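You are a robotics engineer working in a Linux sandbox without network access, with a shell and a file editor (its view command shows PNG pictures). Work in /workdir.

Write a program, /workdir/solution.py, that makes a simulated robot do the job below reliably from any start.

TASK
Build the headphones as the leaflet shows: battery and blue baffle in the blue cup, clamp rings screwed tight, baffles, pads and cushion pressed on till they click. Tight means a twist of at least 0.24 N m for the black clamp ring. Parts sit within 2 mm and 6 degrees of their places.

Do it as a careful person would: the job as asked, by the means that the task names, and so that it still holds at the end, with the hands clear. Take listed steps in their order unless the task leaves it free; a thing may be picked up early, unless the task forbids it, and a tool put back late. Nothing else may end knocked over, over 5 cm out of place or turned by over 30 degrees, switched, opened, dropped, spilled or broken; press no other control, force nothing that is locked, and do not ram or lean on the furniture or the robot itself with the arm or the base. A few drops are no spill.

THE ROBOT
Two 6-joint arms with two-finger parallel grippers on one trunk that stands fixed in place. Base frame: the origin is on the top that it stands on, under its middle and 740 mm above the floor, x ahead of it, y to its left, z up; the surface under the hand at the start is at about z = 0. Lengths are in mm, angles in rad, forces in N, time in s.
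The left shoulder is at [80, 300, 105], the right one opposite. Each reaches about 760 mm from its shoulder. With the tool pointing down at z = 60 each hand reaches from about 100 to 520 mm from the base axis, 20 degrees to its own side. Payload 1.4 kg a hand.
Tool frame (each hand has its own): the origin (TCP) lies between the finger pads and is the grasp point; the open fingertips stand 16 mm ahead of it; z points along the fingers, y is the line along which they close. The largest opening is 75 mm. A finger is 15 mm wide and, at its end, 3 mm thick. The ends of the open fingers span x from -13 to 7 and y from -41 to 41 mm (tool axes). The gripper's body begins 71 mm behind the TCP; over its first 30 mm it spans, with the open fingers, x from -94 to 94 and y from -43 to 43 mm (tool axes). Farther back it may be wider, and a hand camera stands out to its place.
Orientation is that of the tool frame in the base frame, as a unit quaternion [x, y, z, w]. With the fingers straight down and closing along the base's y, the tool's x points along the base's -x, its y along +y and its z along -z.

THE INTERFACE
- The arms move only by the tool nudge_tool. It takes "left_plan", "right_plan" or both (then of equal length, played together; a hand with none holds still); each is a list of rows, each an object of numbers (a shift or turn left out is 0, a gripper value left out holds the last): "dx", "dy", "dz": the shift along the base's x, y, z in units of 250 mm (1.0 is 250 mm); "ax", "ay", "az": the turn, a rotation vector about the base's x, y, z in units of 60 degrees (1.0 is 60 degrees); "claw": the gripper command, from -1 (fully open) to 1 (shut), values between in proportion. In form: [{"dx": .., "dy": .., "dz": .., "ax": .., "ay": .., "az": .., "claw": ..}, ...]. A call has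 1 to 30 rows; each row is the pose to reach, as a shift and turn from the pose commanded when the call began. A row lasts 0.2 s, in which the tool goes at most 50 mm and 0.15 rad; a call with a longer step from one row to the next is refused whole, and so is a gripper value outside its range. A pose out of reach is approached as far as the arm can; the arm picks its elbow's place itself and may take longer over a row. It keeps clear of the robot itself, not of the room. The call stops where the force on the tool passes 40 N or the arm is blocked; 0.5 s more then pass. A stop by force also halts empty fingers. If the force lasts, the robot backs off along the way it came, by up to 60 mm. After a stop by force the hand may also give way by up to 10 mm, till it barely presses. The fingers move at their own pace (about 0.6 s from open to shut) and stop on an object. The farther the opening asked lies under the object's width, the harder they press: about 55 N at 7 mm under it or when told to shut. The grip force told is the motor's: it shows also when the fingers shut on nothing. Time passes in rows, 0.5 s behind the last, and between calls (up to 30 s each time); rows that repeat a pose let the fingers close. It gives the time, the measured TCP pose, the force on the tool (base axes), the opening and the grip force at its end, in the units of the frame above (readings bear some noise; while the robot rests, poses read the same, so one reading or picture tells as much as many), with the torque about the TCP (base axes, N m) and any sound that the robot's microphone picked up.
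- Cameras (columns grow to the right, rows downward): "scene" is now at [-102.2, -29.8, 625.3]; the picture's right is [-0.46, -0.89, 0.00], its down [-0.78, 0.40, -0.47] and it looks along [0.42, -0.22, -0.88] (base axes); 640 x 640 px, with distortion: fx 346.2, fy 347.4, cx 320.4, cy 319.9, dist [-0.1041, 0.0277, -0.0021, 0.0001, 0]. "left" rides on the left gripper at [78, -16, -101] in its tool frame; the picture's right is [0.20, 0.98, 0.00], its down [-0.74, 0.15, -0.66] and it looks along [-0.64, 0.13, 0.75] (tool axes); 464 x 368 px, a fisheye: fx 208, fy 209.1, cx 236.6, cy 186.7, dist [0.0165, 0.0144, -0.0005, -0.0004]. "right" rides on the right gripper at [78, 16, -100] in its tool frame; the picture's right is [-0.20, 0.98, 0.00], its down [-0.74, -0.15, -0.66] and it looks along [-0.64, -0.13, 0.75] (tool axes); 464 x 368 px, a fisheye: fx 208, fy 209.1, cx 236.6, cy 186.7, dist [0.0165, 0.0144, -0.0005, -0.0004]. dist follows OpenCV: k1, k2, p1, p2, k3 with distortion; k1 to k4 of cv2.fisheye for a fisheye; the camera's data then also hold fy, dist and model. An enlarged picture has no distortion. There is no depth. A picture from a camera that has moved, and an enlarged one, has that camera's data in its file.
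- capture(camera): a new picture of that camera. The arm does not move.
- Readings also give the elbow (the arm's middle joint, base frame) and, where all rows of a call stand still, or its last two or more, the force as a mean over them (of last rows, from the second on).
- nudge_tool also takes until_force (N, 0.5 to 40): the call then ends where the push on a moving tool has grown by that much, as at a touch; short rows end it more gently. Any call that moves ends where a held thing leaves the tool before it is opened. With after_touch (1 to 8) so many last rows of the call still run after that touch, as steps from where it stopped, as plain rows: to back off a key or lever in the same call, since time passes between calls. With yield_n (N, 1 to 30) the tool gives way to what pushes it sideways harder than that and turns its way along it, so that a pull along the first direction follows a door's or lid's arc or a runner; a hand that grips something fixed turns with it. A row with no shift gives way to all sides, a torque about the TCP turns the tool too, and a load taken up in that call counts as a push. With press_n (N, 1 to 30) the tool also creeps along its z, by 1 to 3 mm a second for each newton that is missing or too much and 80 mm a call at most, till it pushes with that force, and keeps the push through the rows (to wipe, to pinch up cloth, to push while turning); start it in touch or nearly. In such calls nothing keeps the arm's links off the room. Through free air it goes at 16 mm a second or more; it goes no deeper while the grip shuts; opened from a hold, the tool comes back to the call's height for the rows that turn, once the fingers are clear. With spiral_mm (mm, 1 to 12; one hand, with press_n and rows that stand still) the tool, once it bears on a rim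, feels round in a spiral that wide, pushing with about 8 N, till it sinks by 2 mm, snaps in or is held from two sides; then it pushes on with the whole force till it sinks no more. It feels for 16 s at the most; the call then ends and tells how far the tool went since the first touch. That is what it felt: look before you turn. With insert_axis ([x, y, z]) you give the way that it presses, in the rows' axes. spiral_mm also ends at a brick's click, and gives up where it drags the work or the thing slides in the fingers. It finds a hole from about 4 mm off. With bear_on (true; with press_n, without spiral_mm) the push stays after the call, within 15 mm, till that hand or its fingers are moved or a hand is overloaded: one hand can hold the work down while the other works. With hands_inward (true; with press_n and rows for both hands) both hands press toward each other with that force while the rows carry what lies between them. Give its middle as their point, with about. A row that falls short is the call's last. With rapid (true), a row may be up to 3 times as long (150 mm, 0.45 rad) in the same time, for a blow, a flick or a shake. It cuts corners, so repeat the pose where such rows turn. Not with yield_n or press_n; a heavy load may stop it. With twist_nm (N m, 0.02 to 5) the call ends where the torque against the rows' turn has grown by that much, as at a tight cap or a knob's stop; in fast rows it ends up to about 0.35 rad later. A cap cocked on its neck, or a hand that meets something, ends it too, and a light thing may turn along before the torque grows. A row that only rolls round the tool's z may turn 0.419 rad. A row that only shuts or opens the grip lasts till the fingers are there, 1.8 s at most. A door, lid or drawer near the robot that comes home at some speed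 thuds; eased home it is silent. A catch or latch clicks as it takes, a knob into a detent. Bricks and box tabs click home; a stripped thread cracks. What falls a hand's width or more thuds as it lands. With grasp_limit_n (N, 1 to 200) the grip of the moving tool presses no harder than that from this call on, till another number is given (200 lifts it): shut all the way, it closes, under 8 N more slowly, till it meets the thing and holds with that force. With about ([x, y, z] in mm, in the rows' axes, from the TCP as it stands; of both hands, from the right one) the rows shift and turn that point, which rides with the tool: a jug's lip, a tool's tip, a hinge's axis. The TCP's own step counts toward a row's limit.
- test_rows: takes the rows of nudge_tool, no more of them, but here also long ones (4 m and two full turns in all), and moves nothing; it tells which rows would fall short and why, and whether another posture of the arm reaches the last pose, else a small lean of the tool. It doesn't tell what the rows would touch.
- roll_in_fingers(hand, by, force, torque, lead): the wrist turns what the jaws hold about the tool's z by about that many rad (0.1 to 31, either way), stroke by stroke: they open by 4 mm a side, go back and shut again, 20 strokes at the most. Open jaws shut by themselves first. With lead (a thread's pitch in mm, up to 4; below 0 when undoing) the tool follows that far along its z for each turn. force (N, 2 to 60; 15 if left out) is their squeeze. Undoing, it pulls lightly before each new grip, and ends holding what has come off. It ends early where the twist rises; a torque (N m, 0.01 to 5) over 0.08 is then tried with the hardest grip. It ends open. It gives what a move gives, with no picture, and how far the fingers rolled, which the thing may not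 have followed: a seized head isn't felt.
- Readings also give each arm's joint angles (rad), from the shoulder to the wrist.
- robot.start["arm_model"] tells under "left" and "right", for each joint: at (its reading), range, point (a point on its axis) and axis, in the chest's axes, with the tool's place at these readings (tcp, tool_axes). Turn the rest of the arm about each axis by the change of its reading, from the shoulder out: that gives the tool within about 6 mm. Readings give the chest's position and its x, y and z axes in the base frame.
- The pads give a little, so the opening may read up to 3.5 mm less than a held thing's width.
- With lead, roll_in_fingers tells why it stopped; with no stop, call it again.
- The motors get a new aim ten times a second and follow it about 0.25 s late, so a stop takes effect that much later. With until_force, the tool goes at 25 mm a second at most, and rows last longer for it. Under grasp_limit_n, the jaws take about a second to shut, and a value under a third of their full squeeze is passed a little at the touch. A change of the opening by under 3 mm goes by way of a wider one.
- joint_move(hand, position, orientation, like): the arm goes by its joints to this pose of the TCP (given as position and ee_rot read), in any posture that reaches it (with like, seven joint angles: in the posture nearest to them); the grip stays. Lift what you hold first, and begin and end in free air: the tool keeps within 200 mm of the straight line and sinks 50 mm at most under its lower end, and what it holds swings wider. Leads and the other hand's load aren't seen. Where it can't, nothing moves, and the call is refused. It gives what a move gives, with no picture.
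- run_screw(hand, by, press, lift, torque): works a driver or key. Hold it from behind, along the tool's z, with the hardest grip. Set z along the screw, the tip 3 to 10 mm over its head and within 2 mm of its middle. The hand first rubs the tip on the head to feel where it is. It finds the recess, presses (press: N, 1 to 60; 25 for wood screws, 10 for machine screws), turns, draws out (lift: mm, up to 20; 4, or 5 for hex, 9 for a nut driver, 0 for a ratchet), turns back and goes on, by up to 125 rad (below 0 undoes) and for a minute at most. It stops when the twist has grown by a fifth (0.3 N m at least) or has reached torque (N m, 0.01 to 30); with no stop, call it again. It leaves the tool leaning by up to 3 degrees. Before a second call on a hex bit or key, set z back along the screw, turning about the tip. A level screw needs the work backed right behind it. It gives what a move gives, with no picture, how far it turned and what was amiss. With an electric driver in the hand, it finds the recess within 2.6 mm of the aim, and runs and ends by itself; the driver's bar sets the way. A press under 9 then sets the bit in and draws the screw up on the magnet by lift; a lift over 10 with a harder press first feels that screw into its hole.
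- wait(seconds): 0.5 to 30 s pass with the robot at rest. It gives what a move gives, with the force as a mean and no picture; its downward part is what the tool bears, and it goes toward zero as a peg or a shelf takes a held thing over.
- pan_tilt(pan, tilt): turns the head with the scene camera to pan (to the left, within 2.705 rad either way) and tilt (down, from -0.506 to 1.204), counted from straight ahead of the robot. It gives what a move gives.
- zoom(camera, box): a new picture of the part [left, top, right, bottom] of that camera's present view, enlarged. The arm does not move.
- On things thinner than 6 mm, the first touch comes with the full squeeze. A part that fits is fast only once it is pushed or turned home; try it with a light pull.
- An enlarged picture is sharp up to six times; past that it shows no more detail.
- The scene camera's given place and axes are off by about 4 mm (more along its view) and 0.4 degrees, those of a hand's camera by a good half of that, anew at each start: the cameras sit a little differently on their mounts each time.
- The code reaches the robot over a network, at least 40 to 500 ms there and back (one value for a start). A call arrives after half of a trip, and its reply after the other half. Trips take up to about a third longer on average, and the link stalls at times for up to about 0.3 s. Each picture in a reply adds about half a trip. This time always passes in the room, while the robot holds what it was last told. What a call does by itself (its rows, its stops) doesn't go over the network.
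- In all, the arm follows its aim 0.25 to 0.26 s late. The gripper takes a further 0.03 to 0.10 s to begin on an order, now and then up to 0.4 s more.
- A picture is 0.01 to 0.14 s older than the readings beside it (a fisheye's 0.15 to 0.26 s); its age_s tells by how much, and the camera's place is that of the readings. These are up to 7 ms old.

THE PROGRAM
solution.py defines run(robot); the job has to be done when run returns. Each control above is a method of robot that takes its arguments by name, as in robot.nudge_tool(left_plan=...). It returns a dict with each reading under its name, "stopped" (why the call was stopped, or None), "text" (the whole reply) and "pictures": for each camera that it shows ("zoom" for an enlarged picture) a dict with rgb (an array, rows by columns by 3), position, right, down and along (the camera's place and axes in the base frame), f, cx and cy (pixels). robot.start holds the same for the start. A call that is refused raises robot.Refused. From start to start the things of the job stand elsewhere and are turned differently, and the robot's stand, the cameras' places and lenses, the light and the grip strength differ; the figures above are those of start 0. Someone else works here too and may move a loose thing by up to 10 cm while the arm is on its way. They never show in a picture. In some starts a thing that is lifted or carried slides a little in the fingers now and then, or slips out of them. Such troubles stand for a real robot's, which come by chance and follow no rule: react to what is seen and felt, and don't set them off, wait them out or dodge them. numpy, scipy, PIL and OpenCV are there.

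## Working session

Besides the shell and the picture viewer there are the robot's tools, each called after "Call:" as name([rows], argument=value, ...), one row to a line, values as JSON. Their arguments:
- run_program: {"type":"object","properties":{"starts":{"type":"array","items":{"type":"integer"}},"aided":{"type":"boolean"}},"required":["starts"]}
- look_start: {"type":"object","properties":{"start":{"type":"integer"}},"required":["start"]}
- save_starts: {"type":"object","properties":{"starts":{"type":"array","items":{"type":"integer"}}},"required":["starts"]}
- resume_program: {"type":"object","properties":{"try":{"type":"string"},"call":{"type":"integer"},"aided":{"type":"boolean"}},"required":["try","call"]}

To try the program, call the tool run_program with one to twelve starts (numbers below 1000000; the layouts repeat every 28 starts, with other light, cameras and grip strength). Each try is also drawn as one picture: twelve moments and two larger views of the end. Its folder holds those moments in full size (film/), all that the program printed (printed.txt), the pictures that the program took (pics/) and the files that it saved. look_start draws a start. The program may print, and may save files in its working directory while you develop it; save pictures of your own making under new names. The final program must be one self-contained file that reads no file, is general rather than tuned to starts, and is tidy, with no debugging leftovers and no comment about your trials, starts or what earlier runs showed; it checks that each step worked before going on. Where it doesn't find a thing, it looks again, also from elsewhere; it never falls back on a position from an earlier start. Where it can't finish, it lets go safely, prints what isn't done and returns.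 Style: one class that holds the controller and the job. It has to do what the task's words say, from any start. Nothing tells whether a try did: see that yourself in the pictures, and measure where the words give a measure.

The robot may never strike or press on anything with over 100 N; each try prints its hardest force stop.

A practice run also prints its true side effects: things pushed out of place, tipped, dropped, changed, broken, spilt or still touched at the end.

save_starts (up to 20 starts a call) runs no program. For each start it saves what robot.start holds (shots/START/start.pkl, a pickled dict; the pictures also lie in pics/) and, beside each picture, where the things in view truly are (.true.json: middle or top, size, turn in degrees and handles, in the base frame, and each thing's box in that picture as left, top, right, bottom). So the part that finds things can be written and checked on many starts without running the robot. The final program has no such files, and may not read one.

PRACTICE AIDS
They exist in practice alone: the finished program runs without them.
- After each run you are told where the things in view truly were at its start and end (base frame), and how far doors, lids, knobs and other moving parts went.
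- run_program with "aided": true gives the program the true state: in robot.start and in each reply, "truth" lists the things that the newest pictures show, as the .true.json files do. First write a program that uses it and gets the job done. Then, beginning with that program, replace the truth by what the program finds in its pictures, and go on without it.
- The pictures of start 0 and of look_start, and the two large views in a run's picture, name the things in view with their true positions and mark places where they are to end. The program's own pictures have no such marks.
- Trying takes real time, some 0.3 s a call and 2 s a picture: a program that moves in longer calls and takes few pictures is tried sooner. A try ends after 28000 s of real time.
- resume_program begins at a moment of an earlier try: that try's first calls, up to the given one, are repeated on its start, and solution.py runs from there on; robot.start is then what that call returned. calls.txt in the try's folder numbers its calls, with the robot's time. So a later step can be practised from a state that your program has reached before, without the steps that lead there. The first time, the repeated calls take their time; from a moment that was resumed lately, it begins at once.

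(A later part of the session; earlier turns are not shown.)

```bash
cd /workdir/runs; cat 009_start2/log.txt | cut -c1-700 | grep -v '^.* fix\| held' ; tail -4 009_start0/log.txt;  cat 009_start4/log.txt | cut -c1-500| grep -v '^.* fix'
```

```text
[9 13] cal True [ -0.09   0.    -0.12  -3.01   2.57   0.52 -15.45  -5.34   1.02  -0.23  -0.46  -0.31  -0.03  -0.03  -0.  ]
[12 19] see battery left 2.08 0.83 [-0.29 -0.48 -0.75  0.6   0.09 -0.85]
[15 23]  at [ 0.38 -0.5   0.75  0.2   0.17 -0.02]
[16 24]  grip 24.9 58.5 [ 0.24 -0.39 -0.27  0.11 -0.01 -0.04]
[18 26]  place cost 2.1395357725998516
[20 29] over [-0.45  0.37  7.16 -0.04 -0.14  0.03]
[22 30] PRE plain [-0.14 -0.43  4.45 -0.36 -0.25 -0.3 ] F [-1.3, 2.1, 1.2] 24.9
[23 32] POST [ 0.16  0.    0.85  0.17 -0.01 -0.33] F [1.5, -1.4, 3.9] 24.9
[24 32] SEEN [ 0.15 -0.12  0.78  0.01 -0.14 -0.65]
[28 36] PRE plain [-0.96 -0.51  3.43 -0.23  0.25 -0.04] F [0.3, 0.9, -1.5] 24.9
[29 38] POST [-0.19  0.07  0.3   0.03  0.07  0.01] F [0.5, 0.1, 3.3] 24.9
[30 38] SEEN [-0.71 -0.15  0.5  -0.04  0.05 -0.25]
[32 40] PRE wig [ 0.15  0.08  4.64 -0.31  0.11 -0.13] F [-0.1, 0.9, -0.8] 24.9
[33 46] POST [-1.01  0.78  0.83  0.02  0.24 -0.22] F [-1.6, 2.3, 3.2] 24.9
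[34 46] SEEN [-0.81 -0.08  0.48 -0.27  0.29 -0.59]
[38 50] PRE wig [-1.82 -0.13  3.88 -0.19  0.03 -0.07] F [-0.1, -0.5, -1.4] 24.9
[39 55] POST [-2.63 -0.29  0.7   0.05  0.49 -0.11] F [-1.4, -0.1, 2.7] 24.9
[40 55] SEEN [-2.5  -0.37  1.2   0.24  0.38 -0.11]
[44 59] PRE wig [-1.26 -1.61  3.48 -0.2   0.16 -0.27] F [0.2, -0.1, -1.2] 24.9
[45 65] POST [-0.49  0.04  0.61  0.23 -0.05 -0.26] F [1.1, -0.3, 2.4] 24.9
[46 65] SEEN [-0.82 -0.02  0.54  0.01 -0.15 -0.76]
[50 69] PRE spiral [ 0.46  0.57  3.77 -0.32  0.06  0.09] F [2.6, -1.2, -0.3] 24.9
[51 87]   ! nudge_tool None {'the left tool went since the first touch': [0.1, -0.4, 0.4]}
[51 87] 7.0]
right_position: [247.0, -450.7, 118.8]
right_ee_rot: [0.325, 0.946, -0.001, -0.002]
right_force: [1.9, -1.4, 0.3]
right_mean force: [1.25, -0.93, 0.3]
right_torque: [-0.03, 0.09, 0.01]
right_grip_width: 75.0
right_finger_force: 0.1
right_joint angles: [-0.674, 0.049, 0.0, 1.801, 1.295, 1.574, -0.01]
right_elbow: [88.1, -319.2, 367.0]
left joints allow a turn about the tool's z of: [1.222, -2.967]
the left tool went since the first touch: [0.1, -0.4, 0.4]
chest position: [0.1, -0.1, 105.0]
chest axes: [[1.0, 0.0, 0.0001], [0.0, 1.0, 0.0], [-0.0001, 0.0, 1.0]]
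head pan, tilt: [0.017, 1.126]
[51 87] POST [ 1.1   0.26  0.32  0.78  1.89 -0.81] F [0.1, 1.2, 8.3] 24.9
[52 87] SEEN [-0.04  0.03  1.02  1.16  2.27 -0.38]
[56 96]   ! nudge_tool None {'right hand out of reach, approached as far as the arm can': 'row 22 (row 22: the arm would meet the other arm; short by 20.0 mm and 0.052 rad)'}
[56 96] Traceback (most recent call last):
  File "/workdir/dev/exp4.py", line 79, in run
    arm,o=b.pick(part,b.seat_pose(part,colour)); T=b.over(arm,part,colour); e=part.kind.entry; rng=np.random.default_rng(b.n)
          ~~~~~~^^^^^^^^^^^^^^^^^^^^^^^^^^^^^^^
  File "/workdir/dev/exp4.py", line 31, in pick
    if not arm.ready: b.calibrate(arm)
                      ~~~~~~~~~~~^^^^^
  File "/workdir/dev/exp4.py", line 19, in calibrate
    b.travel(arm,T,100,75)
    ~~~~~~~~^^^^^^^^^^^^^^
  File "SRC", line 594, in travel
    raise Setback(f'the {arm.name} arm did not get to its goal')
core.Setback: the right arm did not get to its goal

  File "SRC", line 594, in travel
    raise Setback(f'the {arm.name} arm did not get to its goal')
core.Setback: the left arm did not get to its goal

[9 16] cal True [ 0.47  0.19  0.2   0.86  2.33 -4.16  3.06 -4.71  0.56 -0.33 -0.67 -0.22 -0.09 -0.   -0.  ]
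[12 22] see battery left 2.08 0.83 [-0.58 -0.1  -0.61  0.41  0.25 -0.85]
[15 28]  at [-0.68  0.11  0.15  0.11 -0.01 -0.09]
[16 29]  grip 24.9 50.2 [-0.01  0.29 -0.89 -0.25 -0.17 -0.03]
[18 31]  held 0.71 [ 0.3   0.43  1.16  0.05 -2.39 -0.1 ]
[18 31]  place cost 1.8526292116067207
[20 35]  held 0.71 [ 0.01  0.   -0.04 -0.05 -0.25  0.05]
[20 35] over [-1.15 -0.08  6.88 -0.26 -0.21  0.21]
[22 37]  held 0.74 [ 0.08  0.01 -0.07 -0.26 -0.12 -0.18]
[24 40] PRE plain [-0.05 -0.74  4.98 -0.05  0.26 -0.24] F [0.2, 0.1, -1.5] 24.9
[25 43] POST [-0.54  0.19  1.08  0.23  0.12  0.24] F [0.6, -1.7, 4.7] 24.9
[26 43]  held 0.71 [ 0.2   0.06 -0.34  0.06 -0.14 -0.08]
[26 43] SEEN [ 0.33 -0.27  1.    0.32  0.01  0.16]
[28 45]  held 0.71 [ 0.   -0.1   0.1  -0.18 -0.02  0.1 ]
[30 48] PRE plain [-0.24 -0.74  4.06 -0.25  0.05 -0.03] F [0.4, -1.0, -2.4] 24.9
[31 51] POST [ 0.19  0.02  0.36 -0.03 -0.07 -0.02] F [2.5, -3.2, 5.2] 24.9
[32 51]  held 0.74 [ 0.09  0.05 -0.19  0.07 -0.04 -0.2 ]
[32 51] SEEN [-0.36 -0.09  0.29 -0.04 -0.07 -0.22]
[34 53]  held 0.71 [-0.05 -0.02  0.07 -0.25  0.08  0.04]
[36 56] PRE wig [-0.21 -0.31  3.7  -0.06 -0.09 -0.05] F [-0.7, 2.1, -2.5] 24.9
[37 62] POST [-1.7  -0.04  0.82  0.07  0.54  0.02] F [2.3, -2.9, 5.2] 24.9
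[38 62]  held 0.76 [ 0.01  0.01 -0.02 -0.02 -0.06 -0.07]
[38 62] SEEN [-2.01 -0.01  1.29  0.05  0.52 -0.04]
[40 64]  held 0.71 [ 0.05 -0.05 -0.01  0.02 -0.02  0.  ]
[41 66] PRE wig [-0.89  1.28  4.6   0.02  0.1   0.06] F [2.5, -1.2, 1.0] 24.9
[42 72] POST [-1.87  0.65  0.04 -0.13  0.37 -0.13] F [0.8, 0.3, 3.7] 24.9
[43 72]  held 0.76 [-0.08  0.05  0.06  0.08  0.07 -0.04]
[43 72] SEEN [-0.7   0.07  0.51 -0.08  0.38 -0.2 ]
[45 74]  held 0.76 [-0.   -0.04  0.01 -0.21 -0.01 -0.02]
[47 78] PRE wig [ 0.14 -2.3   4.04 -0.14  0.15 -0.09] F [-1.0, 2.3, -1.6] 24.9
[48 84] POST [-0.43 -2.57  2.58 -0.11  0.35 -0.11] F [1.2, -1.2, 4.3] 24.9
[49 84]  held 0.74 [ 0.17  0.04 -0.23  0.   -0.21 -0.02]
[49 84] SEEN [-1.62 -2.19  3.08 -0.12  0.16 -0.1 ]
[51 86]  held 0.74 [-0.05 -0.01  0.09  0.16  0.09  0.04]
[53 89] PRE spiral [-0.53  0.82  4.3  -0.17  0.02 -0.04] F [2.3, -1.4, 0.2] 24.9
[54 107]   ! nudge_tool None {'the left tool went since the first touch': [0.3, 0.1, -0.3]}
[54 107] 358.4]
right_position: [247.8, -450.2, 119.4]
right_ee_rot: [0.33, 0.944, -0.003, -0.003]
right_force: [1.9, 0.1, -0.2]
right_mean force: [1.1, -0.67, 0.16]
right_torque: [-0.01, 0.01, -0.05]
right_grip_width: 74.9
right_finger_force: 0.0
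right_joint angles: [-0.672, 0.051, 0.0, 1.798, 1.299, 1.578, 0.002]
right_elbow: [84.7, -319.9, 368.3]
left joints allow a turn about the tool's z of: [1.396, -2.967]
the left tool went since the first touch: [0.3, 0.1, -0.3]
chest position: [0.1, 0.1, 105.0]
chest axes: [[1.0, 0.0, 0.0001], [0.0, 1.0, 0.0], [-0.0001, 0.0, 1.0]]
head pan, tilt: [0.054, 0.97]
[54 107] POST [-0.51 -0.5   0.15  1.    2.05 -1.48] F [3.7, -2.0, 8.6] 24.9
[55 107]  held 0.71 [ 0.11 -0.02 -0.23  0.07  0.5  -0.19]
[55 107] SEEN [-2.16  0.28  0.73  1.12  2.7  -1.66]
[59 119]   ! nudge_tool None {'right hand out of reach, approached as far as the arm can': 'row 23 (row 23: the arm would meet the other arm; short by 15.0 mm and 0.035 rad)'}
[59 119] Traceback (most recent call last):
  File "/workdir/dev/exp4.py", line 79, in run
    arm,o=b.pick(part,b.seat_pose(part,colour)); T=b.over(arm,part,colour); e=part.kind.entry; rng=np.random.default_rng(b.n)
          ~~~~~~^^^^^^^^^^^^^^^^^^^^^^^^^^^^^^^
  File "/workdir/dev/exp4.py", line 31, in pick
    if not arm.ready: b.calibrate(arm)
                      ~~~~~~~~~~~^^^^^
  File "/workdir/dev/exp4.py", line 19, in calibrate
    b.travel(arm,T,100,75)
    ~~~~~~~~^^^^^^^^^^^^^^
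  File "SRC", line 594, in travel
    raise Setback(f'the {arm.name} arm did not get to its goal')
core.Setback: the right arm did not get to its goal
```

```bash
cd /workdir && ls -la . src dev runs | head -100 && wc -l src/*.py dev/*.py
```

```text
.:
total 40
drwxr-xr-x  8 agent agent 4096 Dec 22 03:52 .
drwxr-xr-x 22 root  root  4096 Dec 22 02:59 ..
drwxr-xr-x  3 agent agent 4096 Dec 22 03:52 dev
drwxr-xr-x  2 agent agent 4096 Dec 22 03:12 pics
drwxr-xr-x 21 agent agent 4096 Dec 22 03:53 runs
drwxr-xr-x 30 agent agent 4096 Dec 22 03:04 shots
-rw-r--r--  1 agent agent   67 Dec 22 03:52 solution.py
drwxr-xr-x  2 agent agent 4096 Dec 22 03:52 src
drwxr-xr-x  3 agent agent 4096 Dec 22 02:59 start0

dev:
total 64224
drwxr-xr-x 3 agent agent     4096 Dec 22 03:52 .
drwxr-xr-x 8 agent agent     4096 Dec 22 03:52 ..
drwxr-xr-x 2 agent agent     4096 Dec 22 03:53 __pycache__
-rw-r--r-- 1 agent agent  9103595 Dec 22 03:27 baffle.pkl
-rw-r--r-- 1 agent agent     3071 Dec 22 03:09 base.py
-rw-r--r-- 1 agent agent     3470 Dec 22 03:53 core.py
-rw-r--r-- 1 agent agent 16916301 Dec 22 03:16 cups.pkl
-rw-r--r-- 1 agent agent  9103594 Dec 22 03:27 driver.pkl
-rw-r--r-- 1 agent agent     5525 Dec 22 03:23 exp2.py
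-rw-r--r-- 1 agent agent     1878 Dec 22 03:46 exp3.py
-rw-r--r-- 1 agent agent     6920 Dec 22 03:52 exp4.py
-rw-r--r-- 1 agent agent  3251166 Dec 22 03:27 felt.pkl
-rw-r--r-- 1 agent agent    10663 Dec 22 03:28 geo.py
-rw-r--r-- 1 agent agent      288 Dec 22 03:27 geo_parts.py
-rw-r--r-- 1 agent agent  9103222 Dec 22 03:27 grille.pkl
-rw-r--r-- 1 agent agent     1066 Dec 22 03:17 kin.py
-rw-r--r-- 1 agent agent     2498 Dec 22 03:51 lab.py
-rw-r--r-- 1 agent agent      566 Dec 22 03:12 mont.py
-rw-r--r-- 1 agent agent  9103816 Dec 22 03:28 pad.pkl
-rw-r--r-- 1 agent agent  9103786 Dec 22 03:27 ring.pkl

runs:
total 84
drwxr-xr-x 21 agent agent 4096 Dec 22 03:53 .
drwxr-xr-x  8 agent agent 4096 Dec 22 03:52 ..
drwxr-xr-x  4 agent agent 4096 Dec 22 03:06 003_start1
drwxr-xr-x  4 agent agent 4096 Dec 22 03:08 004_start2
drwxr-xr-x  4 agent agent 4096 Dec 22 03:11 005_start3
drwxr-xr-x  4 agent agent 4096 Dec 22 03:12 005_start4
drwxr-xr-x  4 agent agent 4096 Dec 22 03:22 006_start14
drwxr-xr-x  4 agent agent 4096 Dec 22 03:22 006_start2
drwxr-xr-x  4 agent agent 4096 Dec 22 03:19 006_start20
drwxr-xr-x  4 agent agent 4096 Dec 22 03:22 006_start22
drwxr-xr-x  4 agent agent 4096 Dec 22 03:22 006_start23
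drwxr-xr-x  4 agent agent 4096 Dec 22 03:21 006_start7
drwxr-xr-x  4 agent agent 4096 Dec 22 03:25 007_start4
drwxr-xr-x  4 agent agent 4096 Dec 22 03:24 007_start7
drwxr-xr-x  4 agent agent 4096 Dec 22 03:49 008_start0
drwxr-xr-x  4 agent agent 4096 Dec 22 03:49 008_start2
drwxr-xr-x  4 agent agent 4096 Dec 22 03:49 008_start9
drwxr-xr-x  4 agent agent 4096 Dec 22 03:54 009_start0
drwxr-xr-x  4 agent agent 4096 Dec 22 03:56 009_start2
drwxr-xr-x  4 agent agent 4096 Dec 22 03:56 009_start4
drwxr-xr-x  4 agent agent 4096 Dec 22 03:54 009_start9

src:
total 52
drwxr-xr-x 2 agent agent  4096 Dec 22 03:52 .
drwxr-xr-x 8 agent agent  4096 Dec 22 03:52 ..
-rw-r--r-- 1 agent agent  2329 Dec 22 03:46 10_math.py
-rw-r--r-- 1 agent agent  3330 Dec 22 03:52 20_shape.py
-rw-r--r-- 1 agent agent  6866 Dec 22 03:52 25_parts.py
-rw-r--r-- 1 agent agent  7048 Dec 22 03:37 30_vision.py
-rw-r--r-- 1 agent agent  2501 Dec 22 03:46 40_kin.py
-rw-r--r-- 1 agent agent 11481 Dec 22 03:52 50_arm.py
-rw-r--r-- 1 agent agent  3532 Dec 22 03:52 60_plan.py
   82 src/10_math.py
   65 src/20_shape.py
  121 src/25_parts.py
  135 src/30_vision.py
   47 src/40_kin.py
  225 src/50_arm.py
   60 src/60_plan.py
   58 dev/base.py
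   51 dev/core.py
   94 dev/exp2.py
   25 dev/exp3.py
   91 dev/exp4.py
  166 dev/geo.py
    9 dev/geo_parts.py
   19 dev/kin.py
   34 dev/lab.py
    9 dev/mont.py
 1291 total
```

```bash
cd /workdir && cat src/10_math.py src/20_shape.py src/25_parts.py
```

```text
"""Builds the headphones of the leaflet with two arms, guided by the head camera and the hand cameras.

Every part is described by a few solids.  Fitting their outlines to a picture gives its pose.  The fixed cups
calibrate the arms, so all motion is planned in true poses.  Lengths are in mm, angles in rad.
"""
from types import SimpleNamespace as Record

import cv2
import numpy as np
from numpy import pi
from numpy.linalg import inv, norm
from scipy.spatial.transform import Rotation


# ---------------------------------------------------------------- poses

def pose(shift=(0, 0, 0), turn=(0, 0, 0)):
    """4x4 pose from a shift and a rotation vector."""
    T = np.eye(4)
    T[:3, :3] = cv2.Rodrigues(np.array(turn, float))[0]
    T[:3, 3] = shift
    return T


def axes_pose(origin, axes):
    """4x4 pose from an origin and three nearly orthogonal axes."""
    u, _, v = np.linalg.svd(np.array(axes, float).T)
    T = pose(origin)
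    T[:3, :3] = u @ v
    return T


def twist(T):
    """Shift and rotation vector of poses, as six numbers each."""
    sine = (T[..., [2, 0, 1], [1, 2, 0]] - T[..., [1, 2, 0], [2, 0, 1]]) / 2
    cosine = (T[..., 0, 0] + T[..., 1, 1] + T[..., 2, 2] - 1) / 2
    return np.concatenate([T[..., :3, 3], unit(sine) * np.arctan2(norm(sine, axis=-1), cosine)[..., None]], -1)


def change(old, new):
    """Shift and turn, in the base's axes, that take one pose to another."""
    step = twist(new @ inv(old))
    step[..., :3] = new[..., :3, 3] - old[..., :3, 3]
    return step


def moved(T, step):
    """The pose after such a shift and turn."""
    return pose(T[:3, 3] + step[:3], step[3:]) @ pose(-T[:3, 3]) @ T


def yaw(angle):
    return pose(turn=(0, 0, angle))


def tilt(T):
    """Angle of the z axes of poses from upright."""
    return np.arccos(np.clip(T[..., 2, 2], -1, 1))


def carry(T, points):
    """Points moved by a pose (or by each of several poses)."""
    return points @ np.swapaxes(T[..., :3, :3], -1, -2) + (T[:3, 3] if T.ndim == 2 else T[..., None, :3, 3])


def unit(v):
    return v / (norm(v, axis=-1, keepdims=True) + 1e-12)


def dot(a, b):
    return (a * b).sum(-1)


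def wrap(angle):
    return (angle + pi) % (2 * pi) - pi


def spread(*sigmas):
    """Covariance of independent errors."""
    return np.diag(np.square(np.array(sigmas, float)))


# ---------------------------------------------------------------- shapes

ALL, TOP, OUTER, INNER_TOP, OUTER_TOP = (0, 0, 0), (0, 0, 1), (1, 0, 0), (-1, 0, 1), (1, 0, 1)


def block(x, y, z, tint=(0, 0, 0), edges=ALL, rho=0.):
    """A solid box with its edges rounded by rho.  edges names the faces whose edges show (None: no edge does)."""
    return Record(round=False, at=(0, 0), box=np.array([x, y, z], float), tint=tint, rho=rho, edges=edges)


def hoop(r, z, tint=(0, 0, 0), edges=ALL, rho=0., span=pi, at=(0, 0)):
    """A solid ring (a disc if r is one number), or an arc of +-span of one, round the upright axis through at."""
    r = r if np.ndim(r) else (-r, r)
    return Record(round=True, at=at, box=np.array([r, (-span, span), z], float), tint=tint, rho=rho, edges=edges)


def edge_samples(solid, pitch=3.):
    """Rows of (point, tangent, the two face normals, rounding) along the edges of a solid."""
    middle, half = solid.box.mean(1), np.diff(solid.box)[:, 0] / 2
    scale = np.array([1, solid.box[0, 1] if solid.round else 1, 1])
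    closed = solid.round and half[1] >= pi
    core = np.maximum(half - solid.rho / scale * [1, not closed, 1], 0)
    for along in [1] if closed else range(3):
        a, b = [k for k in range(3) if k != along]
        count = int(np.ceil(2 * core[along] * scale[along] / pitch - .01))
        for sa, sb in (-1, -1), (-1, 1), (1, -1), (1, 1):
            corner = np.zeros(3)
            corner[[a, b]] = sa, sb
            points = np.tile(middle + corner * core, (count, 1))
            points[:, along] += core[along] * ((2 * np.arange(count) + 1) / max(count, 1) - 1)
            if solid.edges is None or corner @ solid.edges < np.abs(solid.edges).sum():
                continue
            for u, v, z in points:
                if solid.round and u <= 0:
                    continue
                c, s = (np.cos(v), np.sin(v)) if solid.round else (1, 0)
                frame = np.array([[c, s, 0], [-s, c, 0], [0, 0, 1]])
                point = [solid.at[0] + u * c, solid.at[1] + u * s, z] if solid.round else [u, v, z]
                yield np.r_[point, frame[along], sa * frame[a], sb * frame[b], solid.rho]


def shape(*solids):
    edges = np.array([row for solid in solids for row in edge_samples(solid)]).reshape(-1, 13)
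    reach = max(norm(s.at) + norm(abs(s.box[:1 if s.round else 2]).max(1)) for s in solids)
    return Record(solids=solids, edges=edges, tints=np.array([s.tint for s in solids], float), reach=reach)


def distances(model, points):
    """Signed distance of the points from each solid of a shape (first axis: the solids)."""
    px, py, z = np.moveaxis(points, -1, 0).astype(np.float32)
    out = []
    for solid in model.solids:
        x, y = px - solid.at[0], py - solid.at[1]
        r = np.sqrt(x * x + y * y)
        (mu, mv, mz), (hu, hv, hz) = solid.box.mean(1).tolist(), (np.diff(solid.box)[:, 0] / 2).tolist()
        gaps = [abs((r if solid.round else x) - mu) - hu, abs(z - mz) - hz]
        if not solid.round:
            gaps.append(abs(y - mv) - hv)
        elif hv < pi:
            gaps.append((abs(np.arctan2(y, x)) - hv) * r)
        gaps = np.array(gaps) + np.float32(solid.rho)
        out.append(np.sqrt((np.maximum(gaps, 0) ** 2).sum(0)) + np.minimum(gaps.max(0), 0) - solid.rho)
    return np.array(out)


# ---------------------------------------------------------------- the kit, the board and the hand

BROWN, GOLD, GREEN, ORANGE = (1, 0, -1), (.5, .5, -1), (-1, 1, 0), (1, .3, -1.3)
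WHITE, BLACK, GREY = (.6, .6, .6), (-.6, -.6, -.6), (0, 0, 0)
TINT = {'blue': (-1, 0, 1), 'red': (1, -.5, -.5)}
BOARD_TOP = 12
CUP_AT = {'blue': (-70, 66, 0), 'red': (-70, -66, 0)}       # from the middle of the frame, on the board
APEX_AT = (115.3, 0, 0)


def cup_shape(tint):
    return shape(hoop((37, 39.9), (21.6, 22.2), tint, TOP), hoop((37.1, 44), (3, 21.5), BLACK, None),
                 hoop((40, 41.9), (21, 30), BLACK, None), hoop((41.2, 41.9), (21, 31), BLACK, OUTER_TOP),
                 hoop((41.9, 43), (25, 31), WHITE, None), hoop((42, 46), (14, 25.55), WHITE, OUTER_TOP),
                 hoop(38, (0, 3.1), BLACK, None))


def baffle_shape(tint):
    return shape(hoop((19, 40), (2.2, 4.1), tint, OUTER), hoop((20.55, 23.45), (3, 11), tint, TOP),
                 hoop((17.9, 21), (1.6, 9.3), tint, (-1, 0, 0)))


CUP = {colour: cup_shape(tint) for colour, tint in TINT.items()}
POCKET = shape(*[block((x - .9, x + .9), (-20.3, 20.3), (3, 5.5), edges=TOP) for x in (-14.4, 14.4)],
               *[block((-15.3, 15.3), (y - .9, y + .9), (3, 5.5), edges=TOP) for y in (-19.4, 19.4)],
               *[hoop(2, (3, 18), edges=None, at=(x, y)) for x in (-18, 18) for y in (-18, 18)])
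BAND = shape(hoop((78.3, 82.1), (0, 26.2), WHITE, TOP, span=1.2, at=(-80.3, 0)))
BOARD = shape(block((-183, 167), (-400, 400), (-12, 0)))
FIXTURES = shape(*[hoop((46, 60), (0, 22), at=at[:2]) for at in CUP_AT.values()],
                 *[block((-24, 60), (y - 10, y + 10), (0, 27)) for y in (-72, 72)],
                 *[hoop(24, (0, 8), at=(-130, y)) for y in (-280, 280)],
                 *[hoop(19, (0, 7), at=(-50, y)) for y in (-288, 288)])

ARC = dict(span=.588, at=(-80.3, 0))


def kind(model, seat, entry, grips, symmetry=24, seat_yaw=0.):
    """seat: height of its place over the board; entry: how far above that it may first touch something;
    grips: (pose of the point between the fingertips, whose y they close along; width gripped)."""
    box = np.array([f(model.edges[:, :3] + s * model.edges[:, 12:], axis=0) for f, s in ((np.min, -1), (np.max, 1))])
    return Record(model=model, seat=seat, entry=entry, grips=grips, symmetry=symmetry, seat_yaw=seat_yaw,
                  middle=box.mean(0), radius=(box[1] - box[0])[:2].max() / 2, height=box[1, 2])


def across(widths, *heights):
    """Grips through the middle of a part, along its y and then along its x."""
    return [(pose((0, 0, z)) @ yaw(k * pi / 2), w) for z in heights for k, w in enumerate(widths)]


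KINDS = {
    'battery': kind(shape(block((-18, 18), (-13, 13), (0, 9), rho=1.3),
                          block((-18.02, -12), (-13.02, 13.02), (0, 9.02), ORANGE, None, 1.3),
                          block((-17, -12), (-12, 12), (8.5, 9.03), ORANGE, OUTER_TOP)),
                    3.1, 2.4, across((26, 36, 26, 36), 3.2), 1, -pi / 2),
    'module': kind(shape(block((-18, 18), (-13, 13), (0, 1.6), GREEN, TOP),
                         block((-11.8, 11.8), (-11.8, 11.8), (1.6, 9), GOLD, TOP)),
                   3.1, 2.4, across((23.6, 23.6), 3.2), 2, -pi / 2),
    'felt': kind(shape(hoop(22, (0, 8.2), GOLD, rho=1.5)), 12.1, 6, across([44], 2)),
    'blue baffle': kind(baffle_shape(TINT['blue']), 20, 9, across([47], 5.2)),
    'red baffle': kind(baffle_shape(TINT['red']), 20, 9, across([47], 5.2)),
    'driver': kind(shape(hoop((18.5, 20), (7.5, 17), edges=OUTER, rho=.6), hoop(18.5, (8, 15.4), GOLD, TOP),
                         hoop((18.5, 19.5), (10, 17), edges=INNER_TOP), hoop(19.5, (7.5, 9), edges=None),
                         hoop(15, (0, 7.5), edges=None)), 22, 9, across([40], 10.5)),
    'grille': kind(shape(hoop(22.5, (0, 5.5))), 35.5, 4, across([45], -1.5)),
    'ring': kind(shape(hoop((24, 27), (0, 17.5), edges=OUTER), hoop((18, 26), (15.5, 17.5), edges=INNER_TOP)),
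                 26, 16, across([54], 5)),
    'pad': kind(shape(hoop((29.3, 47.3), (4.9, 31.2), BROWN, rho=8.8), hoop((38, 45.8), (8, 16), BROWN, None),
                      hoop((44, 45.8), (0, 8), edges=OUTER)), 25.6, 19,
                [(pose((0, y, 19)), 18) for y in (38.3, -38.3)]),
    'cushion': kind(shape(hoop((67.3, 77.8), (0, 30.6), BROWN, rho=2.1, **ARC),
                          hoop((83.9, 86.5), (7.8, 31), BROWN, rho=.9, **ARC),
                          hoop((76.8, 85.5), (28, 31), BROWN, TOP, .9, **ARC)),
                    0, 27, [(pose((-80.3, 0, 14)) @ yaw(a) @ pose((76.9, 0, 0)) @ yaw(b), 19.2)
                            for a in (0, -.25, .25) for b in (pi / 2, -pi / 2)], 1),
}

TIP = np.array([.5, 0, 16])                                 # the middle between the fingertips, in tool axes
TIP_OUTLINE = np.array([(5.9, 6, -1.3), (5.95, 2.9, 15.7), (5.95, 0, 15.7), (-4.85, 0, 15.7), (-16.5, 0, 2.7)])


def grip_pose(grip, pitch):
    """Pose of the tool at a grip, leaning by pitch about the closing line, its lowest corner at the grip's height."""
    return grip @ pose((0, 0, 5.5 * abs(np.sin(pitch))), (0, pi - pitch, 0)) @ pose(-TIP)


def finger_section(h):
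    """A finger's range in x, and its thickness, h above its tip."""
    return -5 - .88 * h, 6 + .12 * h, np.maximum(3 + .18 * h, .5 * h - 2.5)


def hand_distance(points, opening):
    """About the distance of points, given in tool axes, from the fingers and the gripper's body."""
    x, y, h = points[..., 0], abs(points[..., 1]) - opening / 2, TIP[2] - points[..., 2]
    back, front, thickness = finger_section(h)
    fingers = np.max([(back - x) * .75, x - front, -y, y - thickness, -h], 0)
    return np.minimum(fingers, np.maximum(75 - h, x - 15))


def hand_points(opening):
    """Points on the fingers, the gripper's body, the camera and the wrist, in tool axes."""
    points = []
    for h in 0, 3, 7, 12, 18, 26, 36, 50:
        back, front, thickness = finger_section(h)
        points += [(x, side * (opening / 2 + y), TIP[2] - h) for x in np.linspace(back, front, 3 + h // 8)
                   for y in (0, thickness) for side in (1, -1)]
    points += [(x, y, z) for x in (-94, -40, 15) for y in (-70, 0, 70) for z in (-62, -100)]
    points += [(x, y, z) for x in (62, 94) for y in (-32, 32) for z in (-82, -120)]
    points += [(-44 + x, y, z) for x, y in ((42, 0), (-42, 0), (0, 42), (0, -42)) for z in (-150, -200, -260)]
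    return np.array(points, float)


def tip_outline(opening):
    """Outline rows of both fingertips, in tool axes."""
    rows = []
    for side in 1, -1:
        corners = (TIP_OUTLINE + [0, opening / 2, 0]) * [1, side, 1]
        for a, b, count in zip(corners[:-1], corners[1:], (14, 3, 8, 12)):
            rows += [np.r_[p, unit(a - b) * side, unit(np.array(BLACK))] for p in np.linspace(a, b, count + 2)[1:-1]]
    return np.array(rows)
```

```bash
cd /workdir && cat src/30_vision.py src/40_kin.py
```

```text
# ---------------------------------------------------------------- vision

RAY = np.array([.4, .8, 1.3, 2, 3, 4.5, 6.5, 9, 12, 15, 18, 21, 25, 29, 34, 40, 48, 58, 70])
RAY = np.r_[-RAY[::-1], 0, RAY]


def project(view, points):
    """Pixels of world points in a view."""
    x, y, z = np.moveaxis(carry(inv(view.pose), points), -1, 0)
    lens = view.lens
    if lens.get('model') == 'fisheye':
        r = np.hypot(x, y) + 1e-9
        angle = np.arctan2(r, z)
        gain = angle * np.polyval([*lens['dist'][::-1], 1], angle ** 2) / r
        x, y = x * gain, y * gain
    else:
        x, y = x / np.maximum(z, 1), y / np.maximum(z, 1)
    if lens.get('model') == 'radial':
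        k1, k2, p1, p2, k3 = lens['dist']
        r2 = np.minimum(x * x + y * y, 2.5)
        gain = np.polyval([k3, k2, k1, 1], r2)
        x, y = x * gain + 2 * p1 * x * y + p2 * (r2 + 2 * x * x), y * gain + p1 * (r2 + 2 * y * y) + 2 * p2 * x * y
    return np.stack([lens['f'] * x + lens['cx'], lens.get('fy', lens['f']) * y + lens['cy']], -1)


def sample(image, pixels):
    flat = pixels.astype(np.float32).reshape(-1, pixels.shape[-2], 2)
    values = cv2.remap(image, flat[..., 0], flat[..., 1], cv2.INTER_LINEAR, borderMode=cv2.BORDER_REPLICATE)
    return values.reshape(pixels.shape[:-1] + image.shape[2:])


def in_frame(view, pixels, margin=3):
    return ((pixels > margin) & (pixels < np.array(view.rgb.shape[1::-1]) - 1 - margin)).all(-1)


def unblocked(view, points):
    """Which world points none of the view's blockers (signed distance functions) hides."""
    toward = unit(view.pose[:3, 3] - points)
    rays = points[:, None] + toward[:, None] * np.r_[1.5:60:2.5, 60:130:5][:, None]
    free = np.ones(len(points), bool)
    for blocker in view.blockers:
        free &= blocker(rays).min(1) > .4
    return free


def outline(view, model, T, most=400):
    """The edges of a shape at pose T that show: rows of (point, tangent, colour step across the edge)."""
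    edges = model.edges[np.linspace(0, len(model.edges) - 1, min(len(model.edges), 2 * most)).astype(int)]
    core, tangent, face1, face2, rho = np.split(edges, [3, 6, 9, 12], axis=1)
    sight = unit(core - carry(inv(T), view.pose[:3, 3]))
    side = unit(np.cross(tangent, sight))
    flip = np.where(dot(side, face1 + face2) < 0, -1, 1)[:, None]
    side, tangent = side * flip, tangent * flip
    keep = (rho[:, 0] == 0) | (np.minimum(dot(side, face1), dot(side, face2)) > -.02)
    point, tangent, side, sight = (core + rho * side)[keep], tangent[keep], side[keep], sight[keep]
    rays = (point[:, None] + side[:, None] * np.array([[-.5], [.06], [.5]]))[:, :, None]
    gaps = distances(model, rays + sight[:, None, None] * RAY[:, None])
    inside = gaps.min(0) < 0
    first, hit = inside.argmax(-1), inside.any(-1)
    tint = model.tints[np.take_along_axis(gaps.argmin(0), first[..., None], -1)[..., 0]] * hit[..., None]
    rows = np.c_[point, tangent, unit(tint[:, 0] - tint[:, 2])][~hit[:, 1] | (RAY[first[:, 1]] > -.7)]
    world = carry(T, rows[:, :3])
    return rows[in_frame(view, project(view, world)) & unblocked(view, world)]


def edge_pixels(view, rows, T):
    """Pixels of outline rows, and the unit normals there that point away from the solid."""
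    pixels = project(view, carry(T, rows[:, :3]))
    along = unit(project(view, carry(T, rows[:, :3] + .1 * rows[:, 3:6])) - pixels)
    return pixels, np.c_[along[:, 1], -along[:, 0]]


def contrast(step, expected):
    """How strongly a colour step agrees with the expected one (any step counts where none is expected)."""
    return np.where(expected.any(-1), dot(step, expected), norm(step, axis=-1) * .58)


def find_edges(view, rows, T, reach):
    """The best edge within reach pixels of each outline point: its pixel, its normal, and whether there is one."""
    pixels, normal = edge_pixels(view, rows, T)
    offsets = np.arange(-reach - 1.5, reach + 1.51, .5)
    colours = sample(view.rgb, pixels[:, None] + offsets[:, None] * normal[:, None])
    strength = contrast(colours[:, :-2] - colours[:, 2:], rows[:, None, 6:9])
    before, here, after = strength[:, :-2], strength[:, 1:-1], strength[:, 2:]
    offsets = offsets[2:-2]
    peaks = np.maximum(here, 0) * ((here >= before) & (here >= after))
    best = np.arange(len(rows)), (np.sqrt(peaks) * np.exp(-(offsets / reach) ** 2 / 2)).argmax(1)
    bend = np.minimum(before[best] - 2 * here[best] + after[best], -1e-6)
    offset = offsets[best[1]] + .5 * np.clip(.5 * (before[best] - after[best]) / bend, -1, 1)
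    return pixels + offset[:, None] * normal, normal, peaks[best] > 1.5


def fit(view, model, start, prior, reaches=(8, 5, 3, 2, 1.5), mean=None, most=400):
    """Refines the pose of a shape on the edges of a view.  prior is the covariance of its twist about mean."""
    mean = start if mean is None else mean
    x, weight = twist(inv(mean) @ start), inv(prior)
    nudges = np.diag([.01] * 3 + [1e-4] * 3)
    for turn, reach in enumerate(reaches):
        T = mean @ pose(x[:3], x[3:])
        if turn % 2 == 0:
            rows = model(view, T) if callable(model) else outline(view, model, T, most)
        if len(rows) < 12:
            return Record(pose=start, score=0., count=0, info=np.zeros((6, 6)))
        found, normal, ok = find_edges(view, rows, T, reach)
        trials = np.array([carry(mean @ pose(y[:3], y[3:]), rows[ok, :3]) for y in [x, *(x + nudges)]])
        misses = dot(project(view, trials) - found[ok], normal[ok])
        miss, slope = misses[0], (misses[1:] - misses[0]).T / np.diag(nudges)
        for width in reach, reach / 2, reach / 4, reach / 4:
            trust = 1 / (1 + (miss / max(width, .4)) ** 2) / max(width, 1) ** 2
            info = slope.T @ (slope * trust[:, None])
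            step = -np.linalg.solve(info + weight, slope.T @ (trust * miss) + weight @ x)
            x, miss = x + step, miss + slope @ step
    count = (abs(miss) < .8).sum()
    return Record(pose=mean @ pose(x[:3], x[3:]), score=count / len(rows), count=count, info=info)


def slide(view, model, T, reach):
    """The pose, shifted across the line of sight by up to reach pixels, at which the outline meets most edges."""
    rows = model(view, T) if callable(model) else outline(view, model, T, 110)
    if len(rows) < 12:
        return T
    stride = max(1, round(reach / 25))
    soft = cv2.GaussianBlur(view.rgb, (0, 0), max(1.2, stride))
    pixels, normal = edge_pixels(view, rows, T)
    steps = np.arange(-reach, reach + .1, stride)
    shifts = np.stack(np.meshgrid(steps, steps), -1).reshape(-1, 1, 2)
    step = sample(soft, pixels + shifts - stride * normal) - sample(soft, pixels + shifts + stride * normal)
    shift = shifts[np.clip(contrast(step, rows[:, 6:9]), -8, 8).sum(1).argmax(), 0]
    middle = carry(T, rows[:, :3].mean(0))
    sight = unit(middle - view.pose[:3, 3])
    across = view.pose[:3, :2].T - np.outer(view.pose[:3, :2].T @ sight, sight)
    slope = (project(view, middle + across) - project(view, middle)).T
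    return pose(np.linalg.solve(slope, shift) @ across) @ T


# ---------------------------------------------------------------- kinematics

JOINTS = [0, 1, 3, 4, 5, 6]                                 # the real ones among the seven angles read
SLACK = np.array([5, 12, 12, 6, 6, 6]) * 1e-3               # how far friction keeps each joint behind its command
LEVER = np.array([1, 1, 1, 150, 150, 150])                  # weighs turns against shifts


def make_chain(model, chest):
    points, axes = np.array(model['point'])[JOINTS] + chest, unit(np.array(model['axis'], float)[JOINTS])
    screws = np.zeros((6, 4, 4))
    screws[:, :3, :3] = np.cross(np.eye(3), axes[:, None])
    screws[:, :3, 3] = np.cross(points, axes)
    return Record(points=points, axes=axes, screws=screws, at=np.array(model['at'])[JOINTS], base=points[0, :2],
                  limits=np.array(model['range'])[JOINTS], tool=axes_pose(model['tcp'] + chest, model['tool_axes']))


def forward(chain, q, jacobian=False):
    """Tool poses at joint angles (one set or many)."""
    angles = (np.asarray(q) - chain.at)[..., None, None]
    links = np.eye(4) + np.sin(angles) * chain.screws + (1 - np.cos(angles)) * (chain.screws @ chain.screws)
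    for joint in range(1, 6):
        links[..., joint, :, :] = links[..., joint - 1, :, :] @ links[..., joint, :, :]
    T = links[..., 5, :, :] @ chain.tool
    if not jacobian:
        return T
    axes = dot(links[..., :3, :3], chain.axes[:, None])
    points = dot(links[..., :3, :3], chain.points[:, None]) + links[..., :3, 3]
    return T, np.swapaxes(np.concatenate([np.cross(axes, T[..., None, :3, 3] - points), axes], -1), -1, -2)


def inverse(chain, T, q=None):
    """Joint angles for tool poses, and how far they stay inside their limits (below 0: out of reach)."""
    rounds = 14 if q is None else 7
    if q is None:
        x, y = np.moveaxis(T[..., :2, 3] - 130 * T[..., :2, 2] - chain.base, -1, 0)
        q = np.zeros(x.shape + (6,)) + [0, .6, 1.2, 1, pi / 2, 0]
        q[..., 0] = np.arctan2(y, x) * np.sign(chain.axes[0, 2])
    for _ in range(rounds):
        here, slope = forward(chain, q, True)
        miss, slope = change(here, T) * LEVER, slope * LEVER[:, None]
        back = np.swapaxes(slope, -1, -2)
        step = np.linalg.solve(back @ slope + 10 * np.eye(6), back @ miss[..., None])[..., 0]
        q = q + step / np.maximum(1, abs(step).max(-1, keepdims=True) / .6)
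    room = np.minimum(q - chain.limits[:, 0], chain.limits[:, 1] - q).min(-1)
    return q, np.where(norm(miss, axis=-1) < .5, room, -1)
```

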